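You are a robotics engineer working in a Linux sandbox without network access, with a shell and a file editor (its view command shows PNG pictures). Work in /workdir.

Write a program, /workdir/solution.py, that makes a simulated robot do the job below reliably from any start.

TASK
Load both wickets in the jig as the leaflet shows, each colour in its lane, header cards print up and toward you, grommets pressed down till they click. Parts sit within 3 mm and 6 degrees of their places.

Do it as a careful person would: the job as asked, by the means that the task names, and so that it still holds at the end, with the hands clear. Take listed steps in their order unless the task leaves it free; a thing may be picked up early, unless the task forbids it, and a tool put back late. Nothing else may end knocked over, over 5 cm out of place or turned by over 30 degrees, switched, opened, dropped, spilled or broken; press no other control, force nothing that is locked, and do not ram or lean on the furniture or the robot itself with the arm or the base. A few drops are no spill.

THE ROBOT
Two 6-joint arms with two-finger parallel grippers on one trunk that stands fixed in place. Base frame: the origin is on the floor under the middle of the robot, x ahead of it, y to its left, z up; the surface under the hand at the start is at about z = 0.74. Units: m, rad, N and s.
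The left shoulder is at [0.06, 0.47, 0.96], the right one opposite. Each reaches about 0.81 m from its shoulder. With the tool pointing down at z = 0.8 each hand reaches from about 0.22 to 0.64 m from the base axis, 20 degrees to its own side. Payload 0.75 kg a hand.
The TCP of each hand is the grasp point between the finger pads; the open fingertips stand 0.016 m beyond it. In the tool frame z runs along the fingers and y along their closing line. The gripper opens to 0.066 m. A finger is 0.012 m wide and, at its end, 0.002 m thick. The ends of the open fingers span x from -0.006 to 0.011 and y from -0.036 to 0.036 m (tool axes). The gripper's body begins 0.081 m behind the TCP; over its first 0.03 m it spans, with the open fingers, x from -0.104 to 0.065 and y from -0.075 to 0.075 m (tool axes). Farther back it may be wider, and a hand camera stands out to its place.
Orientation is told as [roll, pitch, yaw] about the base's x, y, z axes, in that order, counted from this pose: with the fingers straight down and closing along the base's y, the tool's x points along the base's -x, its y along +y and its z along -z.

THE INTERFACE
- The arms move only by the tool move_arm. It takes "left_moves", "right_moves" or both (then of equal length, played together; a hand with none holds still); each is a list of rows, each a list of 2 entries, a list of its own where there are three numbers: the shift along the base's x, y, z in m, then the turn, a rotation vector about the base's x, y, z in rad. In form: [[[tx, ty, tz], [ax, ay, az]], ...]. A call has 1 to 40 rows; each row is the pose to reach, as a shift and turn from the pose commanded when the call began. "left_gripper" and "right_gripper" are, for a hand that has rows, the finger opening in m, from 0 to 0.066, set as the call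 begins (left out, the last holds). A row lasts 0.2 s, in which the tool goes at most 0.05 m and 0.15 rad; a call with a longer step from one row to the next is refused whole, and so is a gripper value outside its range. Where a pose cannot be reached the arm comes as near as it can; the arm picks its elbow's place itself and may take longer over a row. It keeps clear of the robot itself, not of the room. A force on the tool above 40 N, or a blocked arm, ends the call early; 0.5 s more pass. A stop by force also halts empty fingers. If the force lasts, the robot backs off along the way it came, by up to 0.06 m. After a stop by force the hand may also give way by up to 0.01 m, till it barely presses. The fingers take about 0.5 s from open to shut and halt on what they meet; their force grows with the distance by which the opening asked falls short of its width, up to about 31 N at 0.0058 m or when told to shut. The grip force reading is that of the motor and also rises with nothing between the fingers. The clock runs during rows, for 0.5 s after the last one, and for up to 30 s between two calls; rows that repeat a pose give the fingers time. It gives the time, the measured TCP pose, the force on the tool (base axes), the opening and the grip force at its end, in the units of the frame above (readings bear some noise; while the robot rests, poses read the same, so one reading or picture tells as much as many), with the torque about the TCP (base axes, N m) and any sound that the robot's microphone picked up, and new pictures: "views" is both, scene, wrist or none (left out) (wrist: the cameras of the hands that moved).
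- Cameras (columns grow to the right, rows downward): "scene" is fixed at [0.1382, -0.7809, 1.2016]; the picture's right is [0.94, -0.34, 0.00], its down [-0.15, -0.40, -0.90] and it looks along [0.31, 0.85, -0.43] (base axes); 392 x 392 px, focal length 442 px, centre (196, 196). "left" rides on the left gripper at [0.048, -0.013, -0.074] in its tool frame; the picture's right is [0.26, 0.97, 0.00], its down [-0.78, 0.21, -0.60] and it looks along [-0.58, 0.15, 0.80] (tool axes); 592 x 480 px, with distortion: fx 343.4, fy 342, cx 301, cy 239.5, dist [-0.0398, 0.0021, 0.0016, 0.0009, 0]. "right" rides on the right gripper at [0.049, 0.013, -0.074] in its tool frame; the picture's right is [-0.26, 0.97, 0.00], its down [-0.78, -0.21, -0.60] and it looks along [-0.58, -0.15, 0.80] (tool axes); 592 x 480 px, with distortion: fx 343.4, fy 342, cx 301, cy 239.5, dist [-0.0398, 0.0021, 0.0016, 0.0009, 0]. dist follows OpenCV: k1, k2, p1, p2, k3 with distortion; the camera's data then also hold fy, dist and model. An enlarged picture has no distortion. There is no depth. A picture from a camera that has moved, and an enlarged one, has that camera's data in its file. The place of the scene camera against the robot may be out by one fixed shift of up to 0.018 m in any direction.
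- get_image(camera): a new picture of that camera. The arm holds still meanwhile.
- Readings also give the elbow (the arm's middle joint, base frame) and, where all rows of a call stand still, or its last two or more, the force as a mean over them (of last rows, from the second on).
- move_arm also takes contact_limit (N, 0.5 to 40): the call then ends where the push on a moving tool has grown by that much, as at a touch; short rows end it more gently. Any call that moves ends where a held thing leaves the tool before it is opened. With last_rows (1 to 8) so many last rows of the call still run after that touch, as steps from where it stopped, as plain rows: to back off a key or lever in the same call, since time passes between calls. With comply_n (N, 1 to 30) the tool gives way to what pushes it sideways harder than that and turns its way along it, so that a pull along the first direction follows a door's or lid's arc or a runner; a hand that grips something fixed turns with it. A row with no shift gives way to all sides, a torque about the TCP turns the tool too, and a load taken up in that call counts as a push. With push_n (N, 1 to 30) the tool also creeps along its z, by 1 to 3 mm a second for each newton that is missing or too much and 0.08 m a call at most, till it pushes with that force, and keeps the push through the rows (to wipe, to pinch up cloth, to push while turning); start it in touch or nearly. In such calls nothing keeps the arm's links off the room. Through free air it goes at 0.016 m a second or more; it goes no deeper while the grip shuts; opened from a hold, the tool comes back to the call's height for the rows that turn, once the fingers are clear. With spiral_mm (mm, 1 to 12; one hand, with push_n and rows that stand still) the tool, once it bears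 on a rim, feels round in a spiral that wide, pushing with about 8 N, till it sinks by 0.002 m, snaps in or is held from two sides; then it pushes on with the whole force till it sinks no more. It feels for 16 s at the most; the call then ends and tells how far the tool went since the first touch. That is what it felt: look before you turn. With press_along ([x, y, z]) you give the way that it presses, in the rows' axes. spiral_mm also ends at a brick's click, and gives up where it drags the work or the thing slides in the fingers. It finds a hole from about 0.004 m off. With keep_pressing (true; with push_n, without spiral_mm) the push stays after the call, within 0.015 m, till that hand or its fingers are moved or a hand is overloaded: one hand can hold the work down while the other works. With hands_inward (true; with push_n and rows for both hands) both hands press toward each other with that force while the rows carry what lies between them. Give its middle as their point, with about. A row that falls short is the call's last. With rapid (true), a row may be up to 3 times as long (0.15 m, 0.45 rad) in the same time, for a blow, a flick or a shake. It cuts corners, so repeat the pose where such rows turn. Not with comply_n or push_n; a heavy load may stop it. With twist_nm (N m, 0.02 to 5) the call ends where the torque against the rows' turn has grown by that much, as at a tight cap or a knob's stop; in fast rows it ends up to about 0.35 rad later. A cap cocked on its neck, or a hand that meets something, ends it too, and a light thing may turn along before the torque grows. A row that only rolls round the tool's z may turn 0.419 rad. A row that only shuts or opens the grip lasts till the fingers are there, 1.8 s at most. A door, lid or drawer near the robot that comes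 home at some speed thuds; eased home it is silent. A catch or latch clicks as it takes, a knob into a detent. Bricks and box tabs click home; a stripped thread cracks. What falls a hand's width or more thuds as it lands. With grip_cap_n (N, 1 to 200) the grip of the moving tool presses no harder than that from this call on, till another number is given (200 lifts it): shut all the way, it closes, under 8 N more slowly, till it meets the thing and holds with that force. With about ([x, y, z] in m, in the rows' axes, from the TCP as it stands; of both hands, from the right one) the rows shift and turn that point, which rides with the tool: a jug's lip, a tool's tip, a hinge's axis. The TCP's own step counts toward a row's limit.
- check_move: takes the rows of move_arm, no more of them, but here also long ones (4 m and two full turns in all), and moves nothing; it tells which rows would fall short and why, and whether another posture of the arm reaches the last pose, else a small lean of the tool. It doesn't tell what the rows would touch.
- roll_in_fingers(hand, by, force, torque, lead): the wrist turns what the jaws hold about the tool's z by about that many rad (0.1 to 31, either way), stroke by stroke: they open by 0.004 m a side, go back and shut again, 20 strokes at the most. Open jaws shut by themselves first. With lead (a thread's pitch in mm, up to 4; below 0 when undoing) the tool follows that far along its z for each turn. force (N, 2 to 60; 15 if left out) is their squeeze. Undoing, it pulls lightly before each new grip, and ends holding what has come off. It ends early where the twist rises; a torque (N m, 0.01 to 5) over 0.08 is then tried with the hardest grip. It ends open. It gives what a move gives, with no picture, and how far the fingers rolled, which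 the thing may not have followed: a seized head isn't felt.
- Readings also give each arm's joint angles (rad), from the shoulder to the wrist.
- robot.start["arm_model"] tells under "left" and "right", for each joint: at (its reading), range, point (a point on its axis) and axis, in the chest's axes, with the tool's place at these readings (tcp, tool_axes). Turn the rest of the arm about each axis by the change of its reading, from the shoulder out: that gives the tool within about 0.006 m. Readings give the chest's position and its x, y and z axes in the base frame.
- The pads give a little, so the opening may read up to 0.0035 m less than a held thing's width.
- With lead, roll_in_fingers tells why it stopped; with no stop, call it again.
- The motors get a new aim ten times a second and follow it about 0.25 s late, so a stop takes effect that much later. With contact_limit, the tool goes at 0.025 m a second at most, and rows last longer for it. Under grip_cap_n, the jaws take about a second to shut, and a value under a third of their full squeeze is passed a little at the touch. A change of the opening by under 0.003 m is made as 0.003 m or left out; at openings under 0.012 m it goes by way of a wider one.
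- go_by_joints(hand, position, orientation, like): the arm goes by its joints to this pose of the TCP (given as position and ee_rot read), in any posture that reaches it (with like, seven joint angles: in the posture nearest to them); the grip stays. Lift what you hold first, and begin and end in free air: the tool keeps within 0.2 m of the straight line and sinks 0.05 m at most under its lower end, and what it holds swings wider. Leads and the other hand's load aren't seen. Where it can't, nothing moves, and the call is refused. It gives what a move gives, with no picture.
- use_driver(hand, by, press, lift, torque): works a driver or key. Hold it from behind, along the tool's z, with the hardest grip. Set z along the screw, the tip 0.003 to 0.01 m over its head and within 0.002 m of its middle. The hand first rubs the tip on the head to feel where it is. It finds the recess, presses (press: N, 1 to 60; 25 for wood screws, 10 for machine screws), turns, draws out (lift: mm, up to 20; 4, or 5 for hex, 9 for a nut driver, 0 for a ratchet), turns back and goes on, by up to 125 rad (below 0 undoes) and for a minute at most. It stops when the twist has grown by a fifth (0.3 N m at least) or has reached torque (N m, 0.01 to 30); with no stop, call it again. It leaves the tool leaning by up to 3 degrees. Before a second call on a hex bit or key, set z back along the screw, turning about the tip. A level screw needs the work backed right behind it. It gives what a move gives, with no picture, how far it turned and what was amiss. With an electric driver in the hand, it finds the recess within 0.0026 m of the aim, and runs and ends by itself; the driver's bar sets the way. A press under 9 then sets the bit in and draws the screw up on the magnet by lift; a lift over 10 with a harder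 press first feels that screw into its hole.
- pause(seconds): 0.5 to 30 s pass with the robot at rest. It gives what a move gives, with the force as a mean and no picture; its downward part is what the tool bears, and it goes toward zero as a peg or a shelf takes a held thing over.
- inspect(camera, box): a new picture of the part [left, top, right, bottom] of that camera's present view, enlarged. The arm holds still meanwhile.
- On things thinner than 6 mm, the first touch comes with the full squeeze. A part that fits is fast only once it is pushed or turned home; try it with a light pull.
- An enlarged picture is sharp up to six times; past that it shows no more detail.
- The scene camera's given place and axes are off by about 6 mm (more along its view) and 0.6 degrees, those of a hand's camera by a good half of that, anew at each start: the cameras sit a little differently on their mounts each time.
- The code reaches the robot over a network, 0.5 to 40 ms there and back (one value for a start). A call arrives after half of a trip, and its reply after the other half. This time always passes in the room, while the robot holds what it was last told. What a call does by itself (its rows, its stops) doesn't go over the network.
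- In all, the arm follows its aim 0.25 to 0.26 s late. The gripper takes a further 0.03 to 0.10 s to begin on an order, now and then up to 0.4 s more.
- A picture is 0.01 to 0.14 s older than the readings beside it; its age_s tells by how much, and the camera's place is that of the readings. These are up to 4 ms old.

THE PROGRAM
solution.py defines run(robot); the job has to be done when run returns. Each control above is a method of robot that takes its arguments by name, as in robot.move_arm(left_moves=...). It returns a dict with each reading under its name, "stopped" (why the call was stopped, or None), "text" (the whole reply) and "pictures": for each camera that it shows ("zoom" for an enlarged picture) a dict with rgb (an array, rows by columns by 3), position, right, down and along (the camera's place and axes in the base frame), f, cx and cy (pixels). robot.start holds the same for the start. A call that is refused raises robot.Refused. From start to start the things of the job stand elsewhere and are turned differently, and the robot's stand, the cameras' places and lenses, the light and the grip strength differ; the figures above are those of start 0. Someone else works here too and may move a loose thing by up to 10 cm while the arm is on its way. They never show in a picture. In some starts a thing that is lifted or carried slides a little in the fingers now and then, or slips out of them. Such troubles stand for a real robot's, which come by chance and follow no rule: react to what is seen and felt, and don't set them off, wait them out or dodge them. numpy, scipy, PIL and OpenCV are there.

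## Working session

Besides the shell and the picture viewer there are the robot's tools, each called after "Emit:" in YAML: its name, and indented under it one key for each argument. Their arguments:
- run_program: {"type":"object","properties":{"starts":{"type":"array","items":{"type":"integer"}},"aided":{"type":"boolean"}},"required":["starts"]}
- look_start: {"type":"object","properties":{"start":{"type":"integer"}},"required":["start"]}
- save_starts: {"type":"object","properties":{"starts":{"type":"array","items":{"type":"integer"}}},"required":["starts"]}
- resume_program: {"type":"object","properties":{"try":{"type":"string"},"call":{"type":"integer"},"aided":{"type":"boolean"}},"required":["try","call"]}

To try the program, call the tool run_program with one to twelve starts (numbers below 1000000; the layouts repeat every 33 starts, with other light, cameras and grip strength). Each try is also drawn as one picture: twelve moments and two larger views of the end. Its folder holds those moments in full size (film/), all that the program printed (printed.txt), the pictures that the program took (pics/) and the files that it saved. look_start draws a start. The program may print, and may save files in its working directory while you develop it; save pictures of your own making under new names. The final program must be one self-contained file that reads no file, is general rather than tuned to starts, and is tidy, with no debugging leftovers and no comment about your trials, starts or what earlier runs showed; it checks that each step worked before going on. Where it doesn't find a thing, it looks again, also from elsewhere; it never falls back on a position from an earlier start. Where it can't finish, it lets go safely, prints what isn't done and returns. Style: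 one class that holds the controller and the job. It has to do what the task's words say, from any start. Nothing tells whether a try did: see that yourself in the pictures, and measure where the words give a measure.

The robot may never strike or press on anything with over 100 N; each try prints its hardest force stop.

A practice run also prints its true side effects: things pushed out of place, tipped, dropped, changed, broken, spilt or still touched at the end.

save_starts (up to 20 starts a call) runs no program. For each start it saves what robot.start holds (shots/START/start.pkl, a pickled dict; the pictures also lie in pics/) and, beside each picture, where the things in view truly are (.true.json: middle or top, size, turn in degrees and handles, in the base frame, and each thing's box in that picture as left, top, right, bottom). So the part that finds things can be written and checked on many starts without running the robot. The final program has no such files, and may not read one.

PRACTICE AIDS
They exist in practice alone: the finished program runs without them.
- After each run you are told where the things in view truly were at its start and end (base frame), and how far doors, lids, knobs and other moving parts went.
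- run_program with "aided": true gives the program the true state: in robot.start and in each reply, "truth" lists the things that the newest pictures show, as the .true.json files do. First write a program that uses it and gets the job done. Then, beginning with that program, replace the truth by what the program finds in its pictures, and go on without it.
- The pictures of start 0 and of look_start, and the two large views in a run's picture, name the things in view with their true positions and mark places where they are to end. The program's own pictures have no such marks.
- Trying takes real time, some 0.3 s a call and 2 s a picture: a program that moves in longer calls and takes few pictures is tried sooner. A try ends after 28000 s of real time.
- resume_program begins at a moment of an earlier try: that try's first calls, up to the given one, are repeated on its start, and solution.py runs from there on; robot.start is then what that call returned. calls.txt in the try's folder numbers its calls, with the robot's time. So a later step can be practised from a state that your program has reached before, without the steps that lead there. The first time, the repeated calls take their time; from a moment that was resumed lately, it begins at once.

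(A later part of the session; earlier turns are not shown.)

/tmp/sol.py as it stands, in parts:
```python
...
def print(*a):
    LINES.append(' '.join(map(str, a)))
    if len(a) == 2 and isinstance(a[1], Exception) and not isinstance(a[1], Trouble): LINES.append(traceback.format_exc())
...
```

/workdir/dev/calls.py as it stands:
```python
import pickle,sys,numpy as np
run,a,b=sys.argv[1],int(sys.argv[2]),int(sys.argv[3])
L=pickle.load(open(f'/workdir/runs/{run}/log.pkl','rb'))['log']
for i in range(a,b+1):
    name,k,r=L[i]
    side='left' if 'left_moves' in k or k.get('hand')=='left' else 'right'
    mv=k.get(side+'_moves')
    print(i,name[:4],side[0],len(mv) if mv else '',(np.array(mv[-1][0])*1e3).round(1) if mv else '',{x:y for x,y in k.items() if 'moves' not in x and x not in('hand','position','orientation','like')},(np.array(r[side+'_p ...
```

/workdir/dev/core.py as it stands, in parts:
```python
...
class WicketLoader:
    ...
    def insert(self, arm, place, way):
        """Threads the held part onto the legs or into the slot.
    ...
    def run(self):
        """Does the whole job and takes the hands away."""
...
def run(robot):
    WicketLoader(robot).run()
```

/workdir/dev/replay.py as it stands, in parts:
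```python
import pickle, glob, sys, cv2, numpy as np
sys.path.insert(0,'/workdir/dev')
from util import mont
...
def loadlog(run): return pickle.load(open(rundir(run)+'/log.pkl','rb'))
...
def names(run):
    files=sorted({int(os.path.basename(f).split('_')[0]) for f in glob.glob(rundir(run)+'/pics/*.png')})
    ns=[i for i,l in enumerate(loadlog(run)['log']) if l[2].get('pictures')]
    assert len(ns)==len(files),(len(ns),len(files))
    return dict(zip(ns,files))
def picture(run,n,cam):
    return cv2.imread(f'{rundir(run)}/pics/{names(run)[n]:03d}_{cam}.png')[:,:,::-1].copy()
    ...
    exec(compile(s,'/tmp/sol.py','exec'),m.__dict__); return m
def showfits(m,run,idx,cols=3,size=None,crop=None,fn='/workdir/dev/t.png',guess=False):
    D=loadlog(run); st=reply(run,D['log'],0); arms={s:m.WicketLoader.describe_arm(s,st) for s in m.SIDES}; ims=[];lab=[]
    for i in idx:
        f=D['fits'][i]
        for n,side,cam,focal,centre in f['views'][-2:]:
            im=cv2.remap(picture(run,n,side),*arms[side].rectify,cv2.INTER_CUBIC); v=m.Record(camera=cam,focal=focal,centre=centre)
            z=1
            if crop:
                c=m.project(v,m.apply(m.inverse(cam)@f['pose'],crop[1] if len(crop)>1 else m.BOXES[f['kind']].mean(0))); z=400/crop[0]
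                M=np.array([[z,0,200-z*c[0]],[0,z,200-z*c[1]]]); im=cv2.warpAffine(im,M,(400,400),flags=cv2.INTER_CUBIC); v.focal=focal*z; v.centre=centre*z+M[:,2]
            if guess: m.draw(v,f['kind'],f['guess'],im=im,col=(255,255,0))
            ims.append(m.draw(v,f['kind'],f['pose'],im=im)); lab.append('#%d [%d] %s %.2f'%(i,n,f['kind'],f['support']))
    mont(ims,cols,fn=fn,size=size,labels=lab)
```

```bash
cd /workdir && sed -n '/1343\] seated/,$p' runs/050_start60/dev.txt | grep -v best_fit | cut -c1-130 | head -12; echo; sed -n '/1186\] shove/,$p' runs/050_start64/dev.txt | grep -v best_fit| cut -c1-150 | head -20; echo; grep -B3 -A2 "off its aim" runs/050_start64/dev.txt runs/050_start53/dev.txt | cut -c18-150; cat > dev/lseq.py <<'EOF'
import sys; sys.path.insert(0,'/workdir/dev')
from replay import *
ims=[];W=int(os.environ.get('W',6)); s=float(os.environ.get('S',.36))
for a in sys.argv[1:]:
    if '_' in a: run=a; continue
    N=names(run); lo,hi=map(int,a.split('-')) if '-' in a else (int(a),int(a))
    for n in [n for n in N if lo<=n<=hi]:
        cam=list(loadlog(run)['log'][n][2]['pictures'])[0]
        im=cv2.resize(picture(run,n,cam)[...,::-1],(int(592*s),int(480*s)),interpolation=cv2.INTER_AREA); cv2.putText(im,'%s:%d%s'%(run[-2:],n,cam[0]),(2,14),0,.5,(0,255,255),1); ims.append(im)
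while len(ims)%W: ims.append(0*ims[0])
cv2.imwrite('/workdir/dev/t.png',np.vstack([np.hstack(ims[i:i+W]) for i in range(0,len(ims),W)])); print(len(ims))
EOF
python dev/lseq.py 050_start60 913-916 1070-1073 1270-1350 050_start64 1033-1060 050_start49 833-838 1185-1193
```

```text
  [1343] seated [0. 0. 0.] s0.15 true[  0.  -1. -36.] y-64 t0 
[1343] PICK AGAIN grommet
Trouble: the grommet isn't where it was
[1434] PICK grom r c3.7 y30 l-25 at(0,0,7)
  [1467] thread x15 (-0.9 -1.8 -9.7)
  [1502] seated [0. 0. 0.] s0.27 true[  1.   0. -24.] y-28 t1 
[1502] PICK AGAIN grommet
Trouble: the grommet isn't where it was
Trouble: no grommet was found
Trouble: no grommet was found

  [1186] shove [ 80.8 -37.7   6.2] [-9.1, 8.5, 1.3]
  [1187] shove [ 80.2 -37.    2.3] [-5.3, 4.3, 2.3]
  [1188] shove [ 81.5 -37.8   2.5] [-0.9, 1.0, 1.7]
  [1189] shove [ 81.3 -37.8   1.8] [1.2, -1.0, 6.4]
  [1195] shoved (0.5 -0.9 0.6|0.0 0.0 0.0)
[1195] SHOVE
  [1207] shove [ 80.1 -38.3   6.5] [-9.6, 8.5, 1.3]
  [1208] shove [ 80.5 -37.9   4.5] [-5.3, 5.3, 2.1]
  [1209] shove [ 81.7 -38.2   4.3] [1.8, -0.6, 2.3]
  [1210] shove [ 81.  -37.7   1.7] [2.2, -3.9, 9.1]
  [1216] shoved (0.5 -0.0 0.1|0.0 0.0 -0.0)
[1216] SHOVE
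  [1228] shove [ 72.7 -47.6  12.3] [-5.7, 5.6, 2.6]
  [1229] shove [ 73.2 -47.8  11.9] [-7.2, 6.6, 6.5]
  [1230] shove [ 74.3 -47.9  11.4] [-9.4, 8.0, 6.0]
  [1231] shove [ 74.7 -47.9  11.2] [-4.3, 2.2, 5.9]
Trouble: the grommet isn't where it was
  [1249] FOUND grommet [ 4. 43. 74.] y46 t8 true[-0.  0. -1.] y194 t8
[1249] PICK grom l c1.1 y-120 l15 at(0,0,7)
  [1266] STOPPED stopped in row 8 (left hand): the held thing left the tool; the commanded pose is now the measured one

dev.txt-  [384] thread x13 (-0.3 -1.4 -7.0)
dev.txt-  [402] thread x9 (-1.0 -0.6 -7.0)
dev.txt-  [415] thread x5 (0.4 -0.1 -8.1)
dev.txt:Trouble: the right arm stays off its aim
dev.txt-  [431] put_down (126.8 -303.6 0.0|0.0 0.0 -3.6)
dev.txt-[442] PICK back r c2.9 y-0 l20 at(-92,0,-0)

dev.txt-[501] PICK pink r c0.5 y-0 l-0 at(-77,0,4)
dev.txt-  [543] thread x19 (0.5 0.3 -7.2)
dev.txt-  [563] thread x12 (-1.7 0.4 -6.4)
dev.txt:Trouble: the right arm stays off its aim
dev.txt-  [576] put_down (-72.1 -272.2 0.0|0.0 0.0 -18.3)
dev.txt-Trouble: the pink isn't where it was
24
```

```bash
cd /workdir && wc -l dev/core.py dev/final_v1.py && awk 'length>120' dev/core.py | wc -l && grep -n "    def \|^def \|^class " dev/core.py
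```

```text
  1836 dev/core.py
  1818 dev/final_v1.py
  3654 total
0
82:def frame(shift=(0, 0, 0), turn=(0, 0, 0)):
93:def spin(axis, angle):
103:def twist(pose):
109:def inverse(pose):
116:def apply(pose, points):
124:def raised(pose, height):
128:def length(vectors):
132:def heading(pose):
136:def wrap(angle):
140:def grid(*axes):
145:def corners(box):
149:def middle_of(kind, pose):
153:def grounded(kind, pose):
159:def seats(kind):
165:def levelled(kind, pose):
171:def planes(points):
182:def blocks(kind):
194:def solids_of(things):
200:def finger_blocks(opening):
207:def hidden(eye, points, solids):
219:def ground(spots, solids):
231:def ring(centre, radius, count=16):
239:def rod_sides(start, end, radius, eye):
247:def box_edges(box, eye):
260:def outline(kind, eye):
299:def project(view, points):
304:def silhouette(view, camera, solids):
313:def sample(image, pixels):
319:def values_at(view, image, points):
324:class Trouble(Exception):
328:class WicketLoader:
331:    def __init__(self, robot):
345:    def describe_arm(side, start):
366:    def links(arm, q):
377:    def jacobian(self, arm, q, point=(0, 0, 0)):
384:    def tool(self, arm, q=None):
389:    def joints_for(arm, poses):
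407:    def read(self, reply):
427:    def lead(q, ways):
432:    def anchor(self, arm):
444:    def follow(self, arm, waypoints, stride=0.04, opening=None, **options):
470:    def commands(self, arm, path, extra=0.0):
478:    def glide(self, arm, pose, stride=0.008, opening=None):
488:    def rise(self, arm, height, stride=0.008, opening=None):
492:    def nod(self, arm, height):
499:    def miss(self, arm, pose, point):
504:    def settle(self, arm, pose, point=TIP):
515:    def correction(self, arm, pose, point):
524:    def trim(self, arm, pose, point, tolerance, attempts=12):
531:    def sink(self, arm, pose, point, stride=0.002):
538:    def approach(self, arm, pose, point, tolerance):
545:    def set_fingers(self, arm, opening, squeeze=200):
550:    def of_kind(self, *kinds):
553:    def solids(self, without=()):
558:    def hand_spheres(opening):
574:    def part_spheres(kind, pose):
584:    def clearance(poses, spheres, solids, floor=0.0):
594:    def travel(self, arm, goal, opening=None):
615:    def park(self, arm):
622:    def take_turn(self, arm):
631:    def look(self, arm):
642:    def mask_fingers(view):
647:    def mask_known(self, view):
657:    def learn_table_colour(self, view):
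669:    def likeness(view, kind):
682:    def edge_field(image, free):
691:    def visible_edges(view, kind, pose, solids, spacing):
706:    def locate(self, kind, guess, views, spread, pivot=None, without=()):
731:    def clues(self, view, kind, pose, solids):
758:    def agreement(clue, poses, blur):
774:    def refine(self, kind, clues, pivot, seat, shift, spread, solids):
803:    def edge_offsets(clue, pose, points, directions, centre, reach):
828:    def candidates(self, kind, views, area, height, most, without=()):
865:    def viewpoint(self, arm, target, distance, yaw, lean):
878:    def look_at(self, arm, target, distance, yaw, lean):
888:    def note_sighting(self, view, kind, fit):
901:    def calibrate(self, arm):
908:        def adopt(values):
912:        def residuals(values):
922:    def find_jig(self, arm):
952:    def sight_jig(self, view, doubt):
961:    def prepare_arm(self, arm):
978:    def overview(self, arm):
986:    def best_views(self, kind, pose, views):
988:        def exposure(view):
997:    def fit_resting(self, kind, guess, views, doubt, without=()):
1005:    def fit_anyhow(self, kind, guess, views, doubt, without=()):
1011:    def recognise(self, kind, guess, views, fitter, doubt):
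1019:    def taken(self, kind, pose):
1025:    def covers(self, kind, pose):
1030:    def add(self, kind, pose, astray=False):
1035:    def forget(self, thing):
1042:    def lose(self, arm):
1047:    def missing(self):
1051:    def find_leaflet(self, views):
1064:    def survey(self, views, area, kinds):
1077:    def check_holders(self):
1088:    def dropped(self, kind, seat, spots, relief):
1101:    def likely_poses(self, kind, seat, views, area, relief):
1127:    def best_fit(self, kind, views, area):
1138:    def look_round(self, point, distance, turn):
1148:    def gather(self, kind, views, area):
1158:    def nearest_arm(self, point):
1161:    def search(self):
1181:    def ways(kind):
1185:    def holds(self, kind):
1214:    def gape(width):
1218:    def room_for_hand(self, poses, widths, solids, floor=0.0):
1226:    def strain(self, arm, kind, poses, holds, solids=None, care=0.6, most_lean=MOST_LEAN):
1250:    def grasp_for(self, thing, holds, solids):
1257:    def spots(self, kind, seat, solids):
1271:    def plan(self, thing, place, later=None):
1303:    def loose(self, kind):
1307:    def choose(self, place):
1325:    def far_grommet(self):
1337:    def via(self, arm, kind, spots, holds, costs, solids):
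1348:    def go_over(self, arm, pose, opening=None):
1353:    def widest(self, pose, least):
1357:    def measure(self, thing, view, doubt):
1365:    def confirm(self, arm, thing, doubt):
1374:    def shows_print(view, header):
1376:        def mottle(x):
1384:    def reach(self, route):
1402:    def grasp(self, route):
1419:    def way_out(self, thing, fixed):
1435:    def purchase(thing, way):
1443:    def shove(self, thing):
1476:    def pick(self, route):
1482:    def check_grip(self, arm, view):
1500:    def lower(self, arm, pose):
1513:    def press(self, arm, pose):
1527:    def let_go(self, arm):
1535:    def put_down(self, arm, spot):
1547:    def set_aside(self, arm):
1559:    def measure_wicket(self, lane, view):
1567:    def mouth(self, place, way):
1576:    def aim(self, arm, place, way):
1599:    def thread(self, arm, mouth):
1615:    def insert(self, arm, place, way):
1639:    def is_threaded(thing, place):
1646:    def misfit(thing, place):
1650:    def seat(self, arm, place):
1672:    def read_lanes(self, views):
1674:        def blueness(y):
1690:    def get_ready(self):
1707:    def recover(self):
1717:    def persist(self, step, *arguments):
1730:    def free(self, thing):
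1745:    def turn_over(self, thing):
1761:    def fetch_grommet(self):
1769:    def fill(self, place):
1791:    def review(self):
1803:    def report(self):
1816:    def run(self):
1835:def run(robot):
```

View /workdir/dev/t.png

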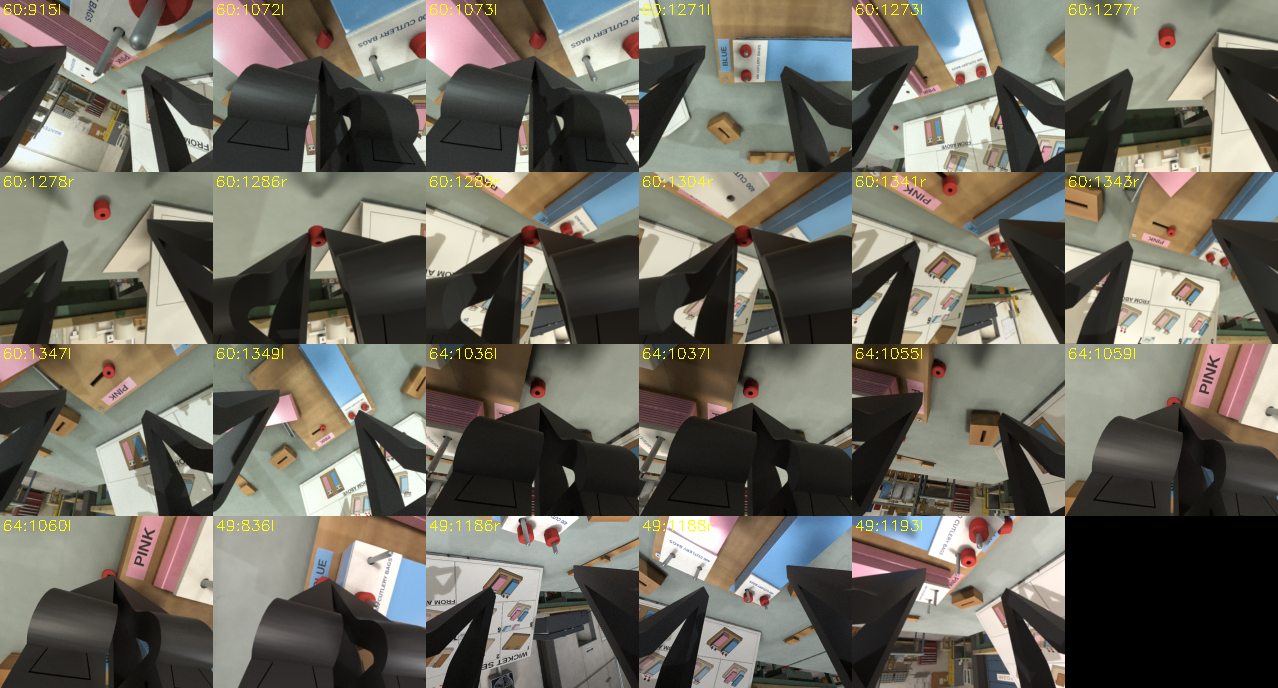

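```bash
cd /workdir && python dev/calls.py 050_start60 1286 1345 2>&1 | cut -c1-210 | head -80
```

```text
1286 move r 1 [0. 0. 0.] {'views': 'wrist'} [ 621.6 -173.2  795.1] [1.0, 1.2, -3.7] 12.2 7.8 
1287 move r 19 [-146.3  244.4   54.1] {} [482.5  73.3 872.7] [0.7, 1.0, 2.4] 12.2 7.7 
1288 move r 5 [  3.1  -1.9 -14.5] {} [484.4  71.2 856.7] [1.2, 1.8, 2.1] 12.2 7.4 
1289 move r 1 [0. 0. 0.] {'views': 'wrist'} [484.4  71.2 856.4] [1.6, 2.1, 2.1] 12.2 7.8 
1290 move r 4 [ 1.4  1.1 26.1] {} [483.4  70.4 859. ] [-0.7, -0.4, -3.2] 12.2 7.4 
1291 move r 5 [ -7.3 -10.6  -3.8] {} [476.8  60.8 856.3] [10.0, 10.9, -1.4] 12.2 7.2 
1292 move r 2 [0.6 0.2 0.4] {} [476.8  60.7 856.6] [0.3, 1.6, -3.9] 12.2 7.9 
1293 move r 2 [0.6 0.2 0.4] {} [478.8  60.4 857.8] [9.5, 12.5, -1.3] 12.2 7.6 
1294 move r 2 [-0.8  0.4 -0.1] {} [477.5  60.2 858.2] [-1.2, -0.2, -3.2] 12.2 8.0 
1295 move r 4 [ -1.8  -2.2 -23.4] {} [477.9  60.1 857. ] [1.4, 1.7, 1.8] 12.2 7.4 
1296 move r 2 [-0.2 -0.2 -2. ] {} [477.   59.2 851.1] [-7.6, -9.4, 0.4] 12.2 7.8 
1297 move r 2 [0.1 0.9 0.4] {} [477.5  58.9 850.8] [-5.0, -6.1, 0.3] 12.2 7.5 
1298 move r 2 [-0.2 -0.2 -2. ] {} [477.9  59.2 851. ] [-3.9, -4.7, 1.0] 12.2 7.4 
1299 move r 2 [-0.5  0.9  0.3] {} [478.7  59.8 851. ] [1.0, -0.8, 2.0] 12.2 7.9 
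1300 move r 2 [-0.2 -0.2 -2. ] {} [478.8  59.9 850.9] [1.5, 1.2, 1.3] 12.2 7.5 
1301 move r 2 [-1.2  0.3 -0.3] {} [478.1  59.6 849.2] [-0.4, -0.7, 1.4] 12.2 7.8 
1302 move r 2 [-0.2 -0.2 -2. ] {} [477.7  59.3 847.6] [1.5, 1.9, 1.0] 12.2 7.6 
1303 move r 2 [-0.2 -0.2 -2. ] {} [476.9  58.5 843.6] [0.4, -0.1, 0.3] 12.2 7.8 
1304 move r 1 [0. 0. 0.] {'views': 'wrist'} [477.2  58.8 843.4] [3.3, 3.2, 1.5] 12.2 7.5 
1305 move r 7 [ -0.2   1.4 -14.9] {} [477.8  59.8 831.1] [-3.4, -3.4, 2.2] 12.2 7.4 
1306 move r 2 [-0.6  0.1 -0.2] {} [477.1  60.3 830.9] [-0.8, -1.4, 1.7] 12.2 7.3 
1307 move r 2 [-0.2 -0.3 -2. ] {} [477.1  60.4 830.7] [0.4, 0.1, 2.6] 12.2 7.7 
1308 move r 2 [-0.2 -0.3 -2. ] {} [476.6  59.4 827.4] [2.0, 1.5, 2.0] 12.2 7.9 
1309 move r 2 [-0.2 -0.3 -2. ] {} [476.5  59.5 825.9] [-7.1, -9.3, 2.8] 12.2 7.5 
1310 move r 3 [0. 0. 0.] {'grip_cap_n': 200, 'right_gripper': 0.0} [476.9  59.7 825.8] [0.6, -0.4, 2.9] 10.4 31.1 
1311 move r 3 [-1.3 -2.1 -5.4] {} [477.1  59.  825.7] [-2.1, -3.1, 4.2] 10.5 32.0 
1312 move r 3 [-1.5 -1.6 -5.2] {} [477.4  58.2 825.1] [-0.1, -0.3, 6.6] 10.5 31.7 
1313 move r 3 [-1.7 -1.2 -5. ] {} [477.5  58.3 824.6] [1.4, 1.0, 8.8] 10.5 31.4 
1314 move r 3 [-1.8 -1.3 -5.1] {} [477.2  58.5 824.3] [5.6, 5.8, 9.9] 10.5 31.5 
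1315 move r 3 [-1.6 -1.4 -5. ] {} [476.9  58.3 824.1] [-1.8, -2.5, 12.2] 10.5 31.7 
1316 move r 3 [-1.4 -1.3 -4.8] {} [477.1  58.4 823.7] [7.2, 7.3, 14.0] 10.5 31.9 
1317 move r 3 [-1.6 -1.4 -4.9] {} [476.8  58.1 823.6] [0.7, -1.0, 16.0] 10.5 31.3 
1318 move r 3 [-1.4 -1.2 -4.7] {} [476.9  58.  823.3] [-0.8, -2.3, 18.9] 10.5 31.2 
1319 move r 3 [-1.5 -1.2 -4.7] {} [477.2  58.  823.1] [3.0, 1.1, 20.4] 10.5 31.9 
1320 move r 3 [-1.7 -1.2 -4.7] {} [477.3  57.9 822.8] [0.9, -0.7, 20.9] 10.5 31.3 
1321 move r 3 [-1.8 -1.1 -4.7] {} [477.5  57.7 822.5] [1.2, -0.8, 22.8] 10.5 31.7 
1322 move r 3 [-2.  -1.1 -4.6] {} [477.7  57.7 822.2] [7.4, 6.4, 26.0] 10.5 31.6 
1323 move r 3 [-2.1 -1.2 -4.7] {} [477.6  57.5 821.7] [3.1, -0.6, 28.8] 10.5 31.5 
1324 move r 3 [-2.1 -1.1 -4.7] {} [477.5  57.5 821.5] [1.6, -0.7, 30.2] 10.5 31.6 
1325 move r 3 [-2.1 -1.1 -4.6] {} [477.3  57.4 821.5] [1.6, -1.6, 32.0] 10.5 31.4 
1326 move r 3 [-1.9 -1.1 -4.6] {} [464.5  49.9 785.6] [-0.9, -1.9, 21.5] 10.4 31.6 
1327 move r 3 [ 1.2 -1.5 -3.9] {} [464.5  50.  785.5] [2.2, 1.0, 24.8] 10.4 31.3 
1328 move r 3 [ 1.2 -1.6 -3.8] {} [464.7  50.  785.4] [1.4, -0.6, 30.0] 10.4 31.1 
1329 move r 3 [ 1.  -1.5 -3.9] {} [464.8  49.9 785.4] [-1.1, -0.3, 32.7] 10.4 31.5 
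1330 move r 8 [16.7 16.7 60.9] {} [464.2  49.5 786. ] [1.8, 3.2, -1.4] 10.4 31.4 
1331 move r 2 [2.8 1.  1.4] {} [465.9  50.8 788.9] [-2.0, -1.8, 0.4] 10.4 31.1 
1332 move r 2 [2.5 1.1 1.4] {} [468.5  52.8 790.4] [-3.1, -3.9, 0.0] 10.4 31.2 
1333 move r 2 [2.3 1.3 1.4] {} [471.2  55.1 792.3] [3.2, 5.3, -0.7] 10.4 30.5 
1334 move r 2 [2.2 1.3 1.5] {} [473.8  55.2 793.4] [-1.7, -2.8, -0.1] 10.4 31.4 
1335 move r 2 [1.1 2.1 1.4] {} [476.1  57.3 795. ] [1.3, 1.7, 0.0] 10.4 31.4 
1336 move r 2 [0.5 1.5 0.9] {} [477.4  58.7 796.2] [2.8, 3.9, -0.2] 10.4 31.6 
1337 move r 3 [0. 0. 0.] {'grip_cap_n': 200, 'right_gripper': 0.024399999999999998} [477.5  58.4 795.3] [5.5, 5.8, -0.7] 24.5 0.0 
1338 move r 4 [ 2.2  2.6 17.1] {} [477.2  58.6 798.9] [6.6, 7.5, -3.6] 24.5 0.2 
1339 move r 9 [-1.4 -1.3 44.8] {} [476.7  58.  842.4] [1.4, 0.4, -4.3] 24.5 0.3 
1340 move r 3 [0. 0. 0.] {'grip_cap_n': 200, 'right_gripper': 0.066} [478.1  59.3 847.1] [4.3, 6.3, -2.4] 66.0 0.1 
1341 move r 1 [0. 0. 0.] {'views': 'wrist'} [478.1  59.3 847.3] [5.7, 6.1, -2.0] 66.0 0.1 
1342 move r 8 [-56.7 -28.9  29.6] {'right_gripper': 0.066} [423.9  32.4 888.3] [5.1, 7.0, 1.3] 66.0 0.1 
1343 move r 1 [0. 0. 0.] {'views': 'wrist'} [423.9  32.4 888.2] [5.3, 7.1, 0.7] 66.0 0.1 
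1344 move r 21 [-152.3 -554.7   98.3] {} [ 272.4 -519.5 1000.6] [3.9, -0.4, 1.7] 66.0 0.0 
1345 move l 19 [ 205.  -472.8 -138.9] {'left_gripper': 0.066} [475.1  58.  860.7] [-2.5, 2.8, 1.2] 66.0 0.1 
```

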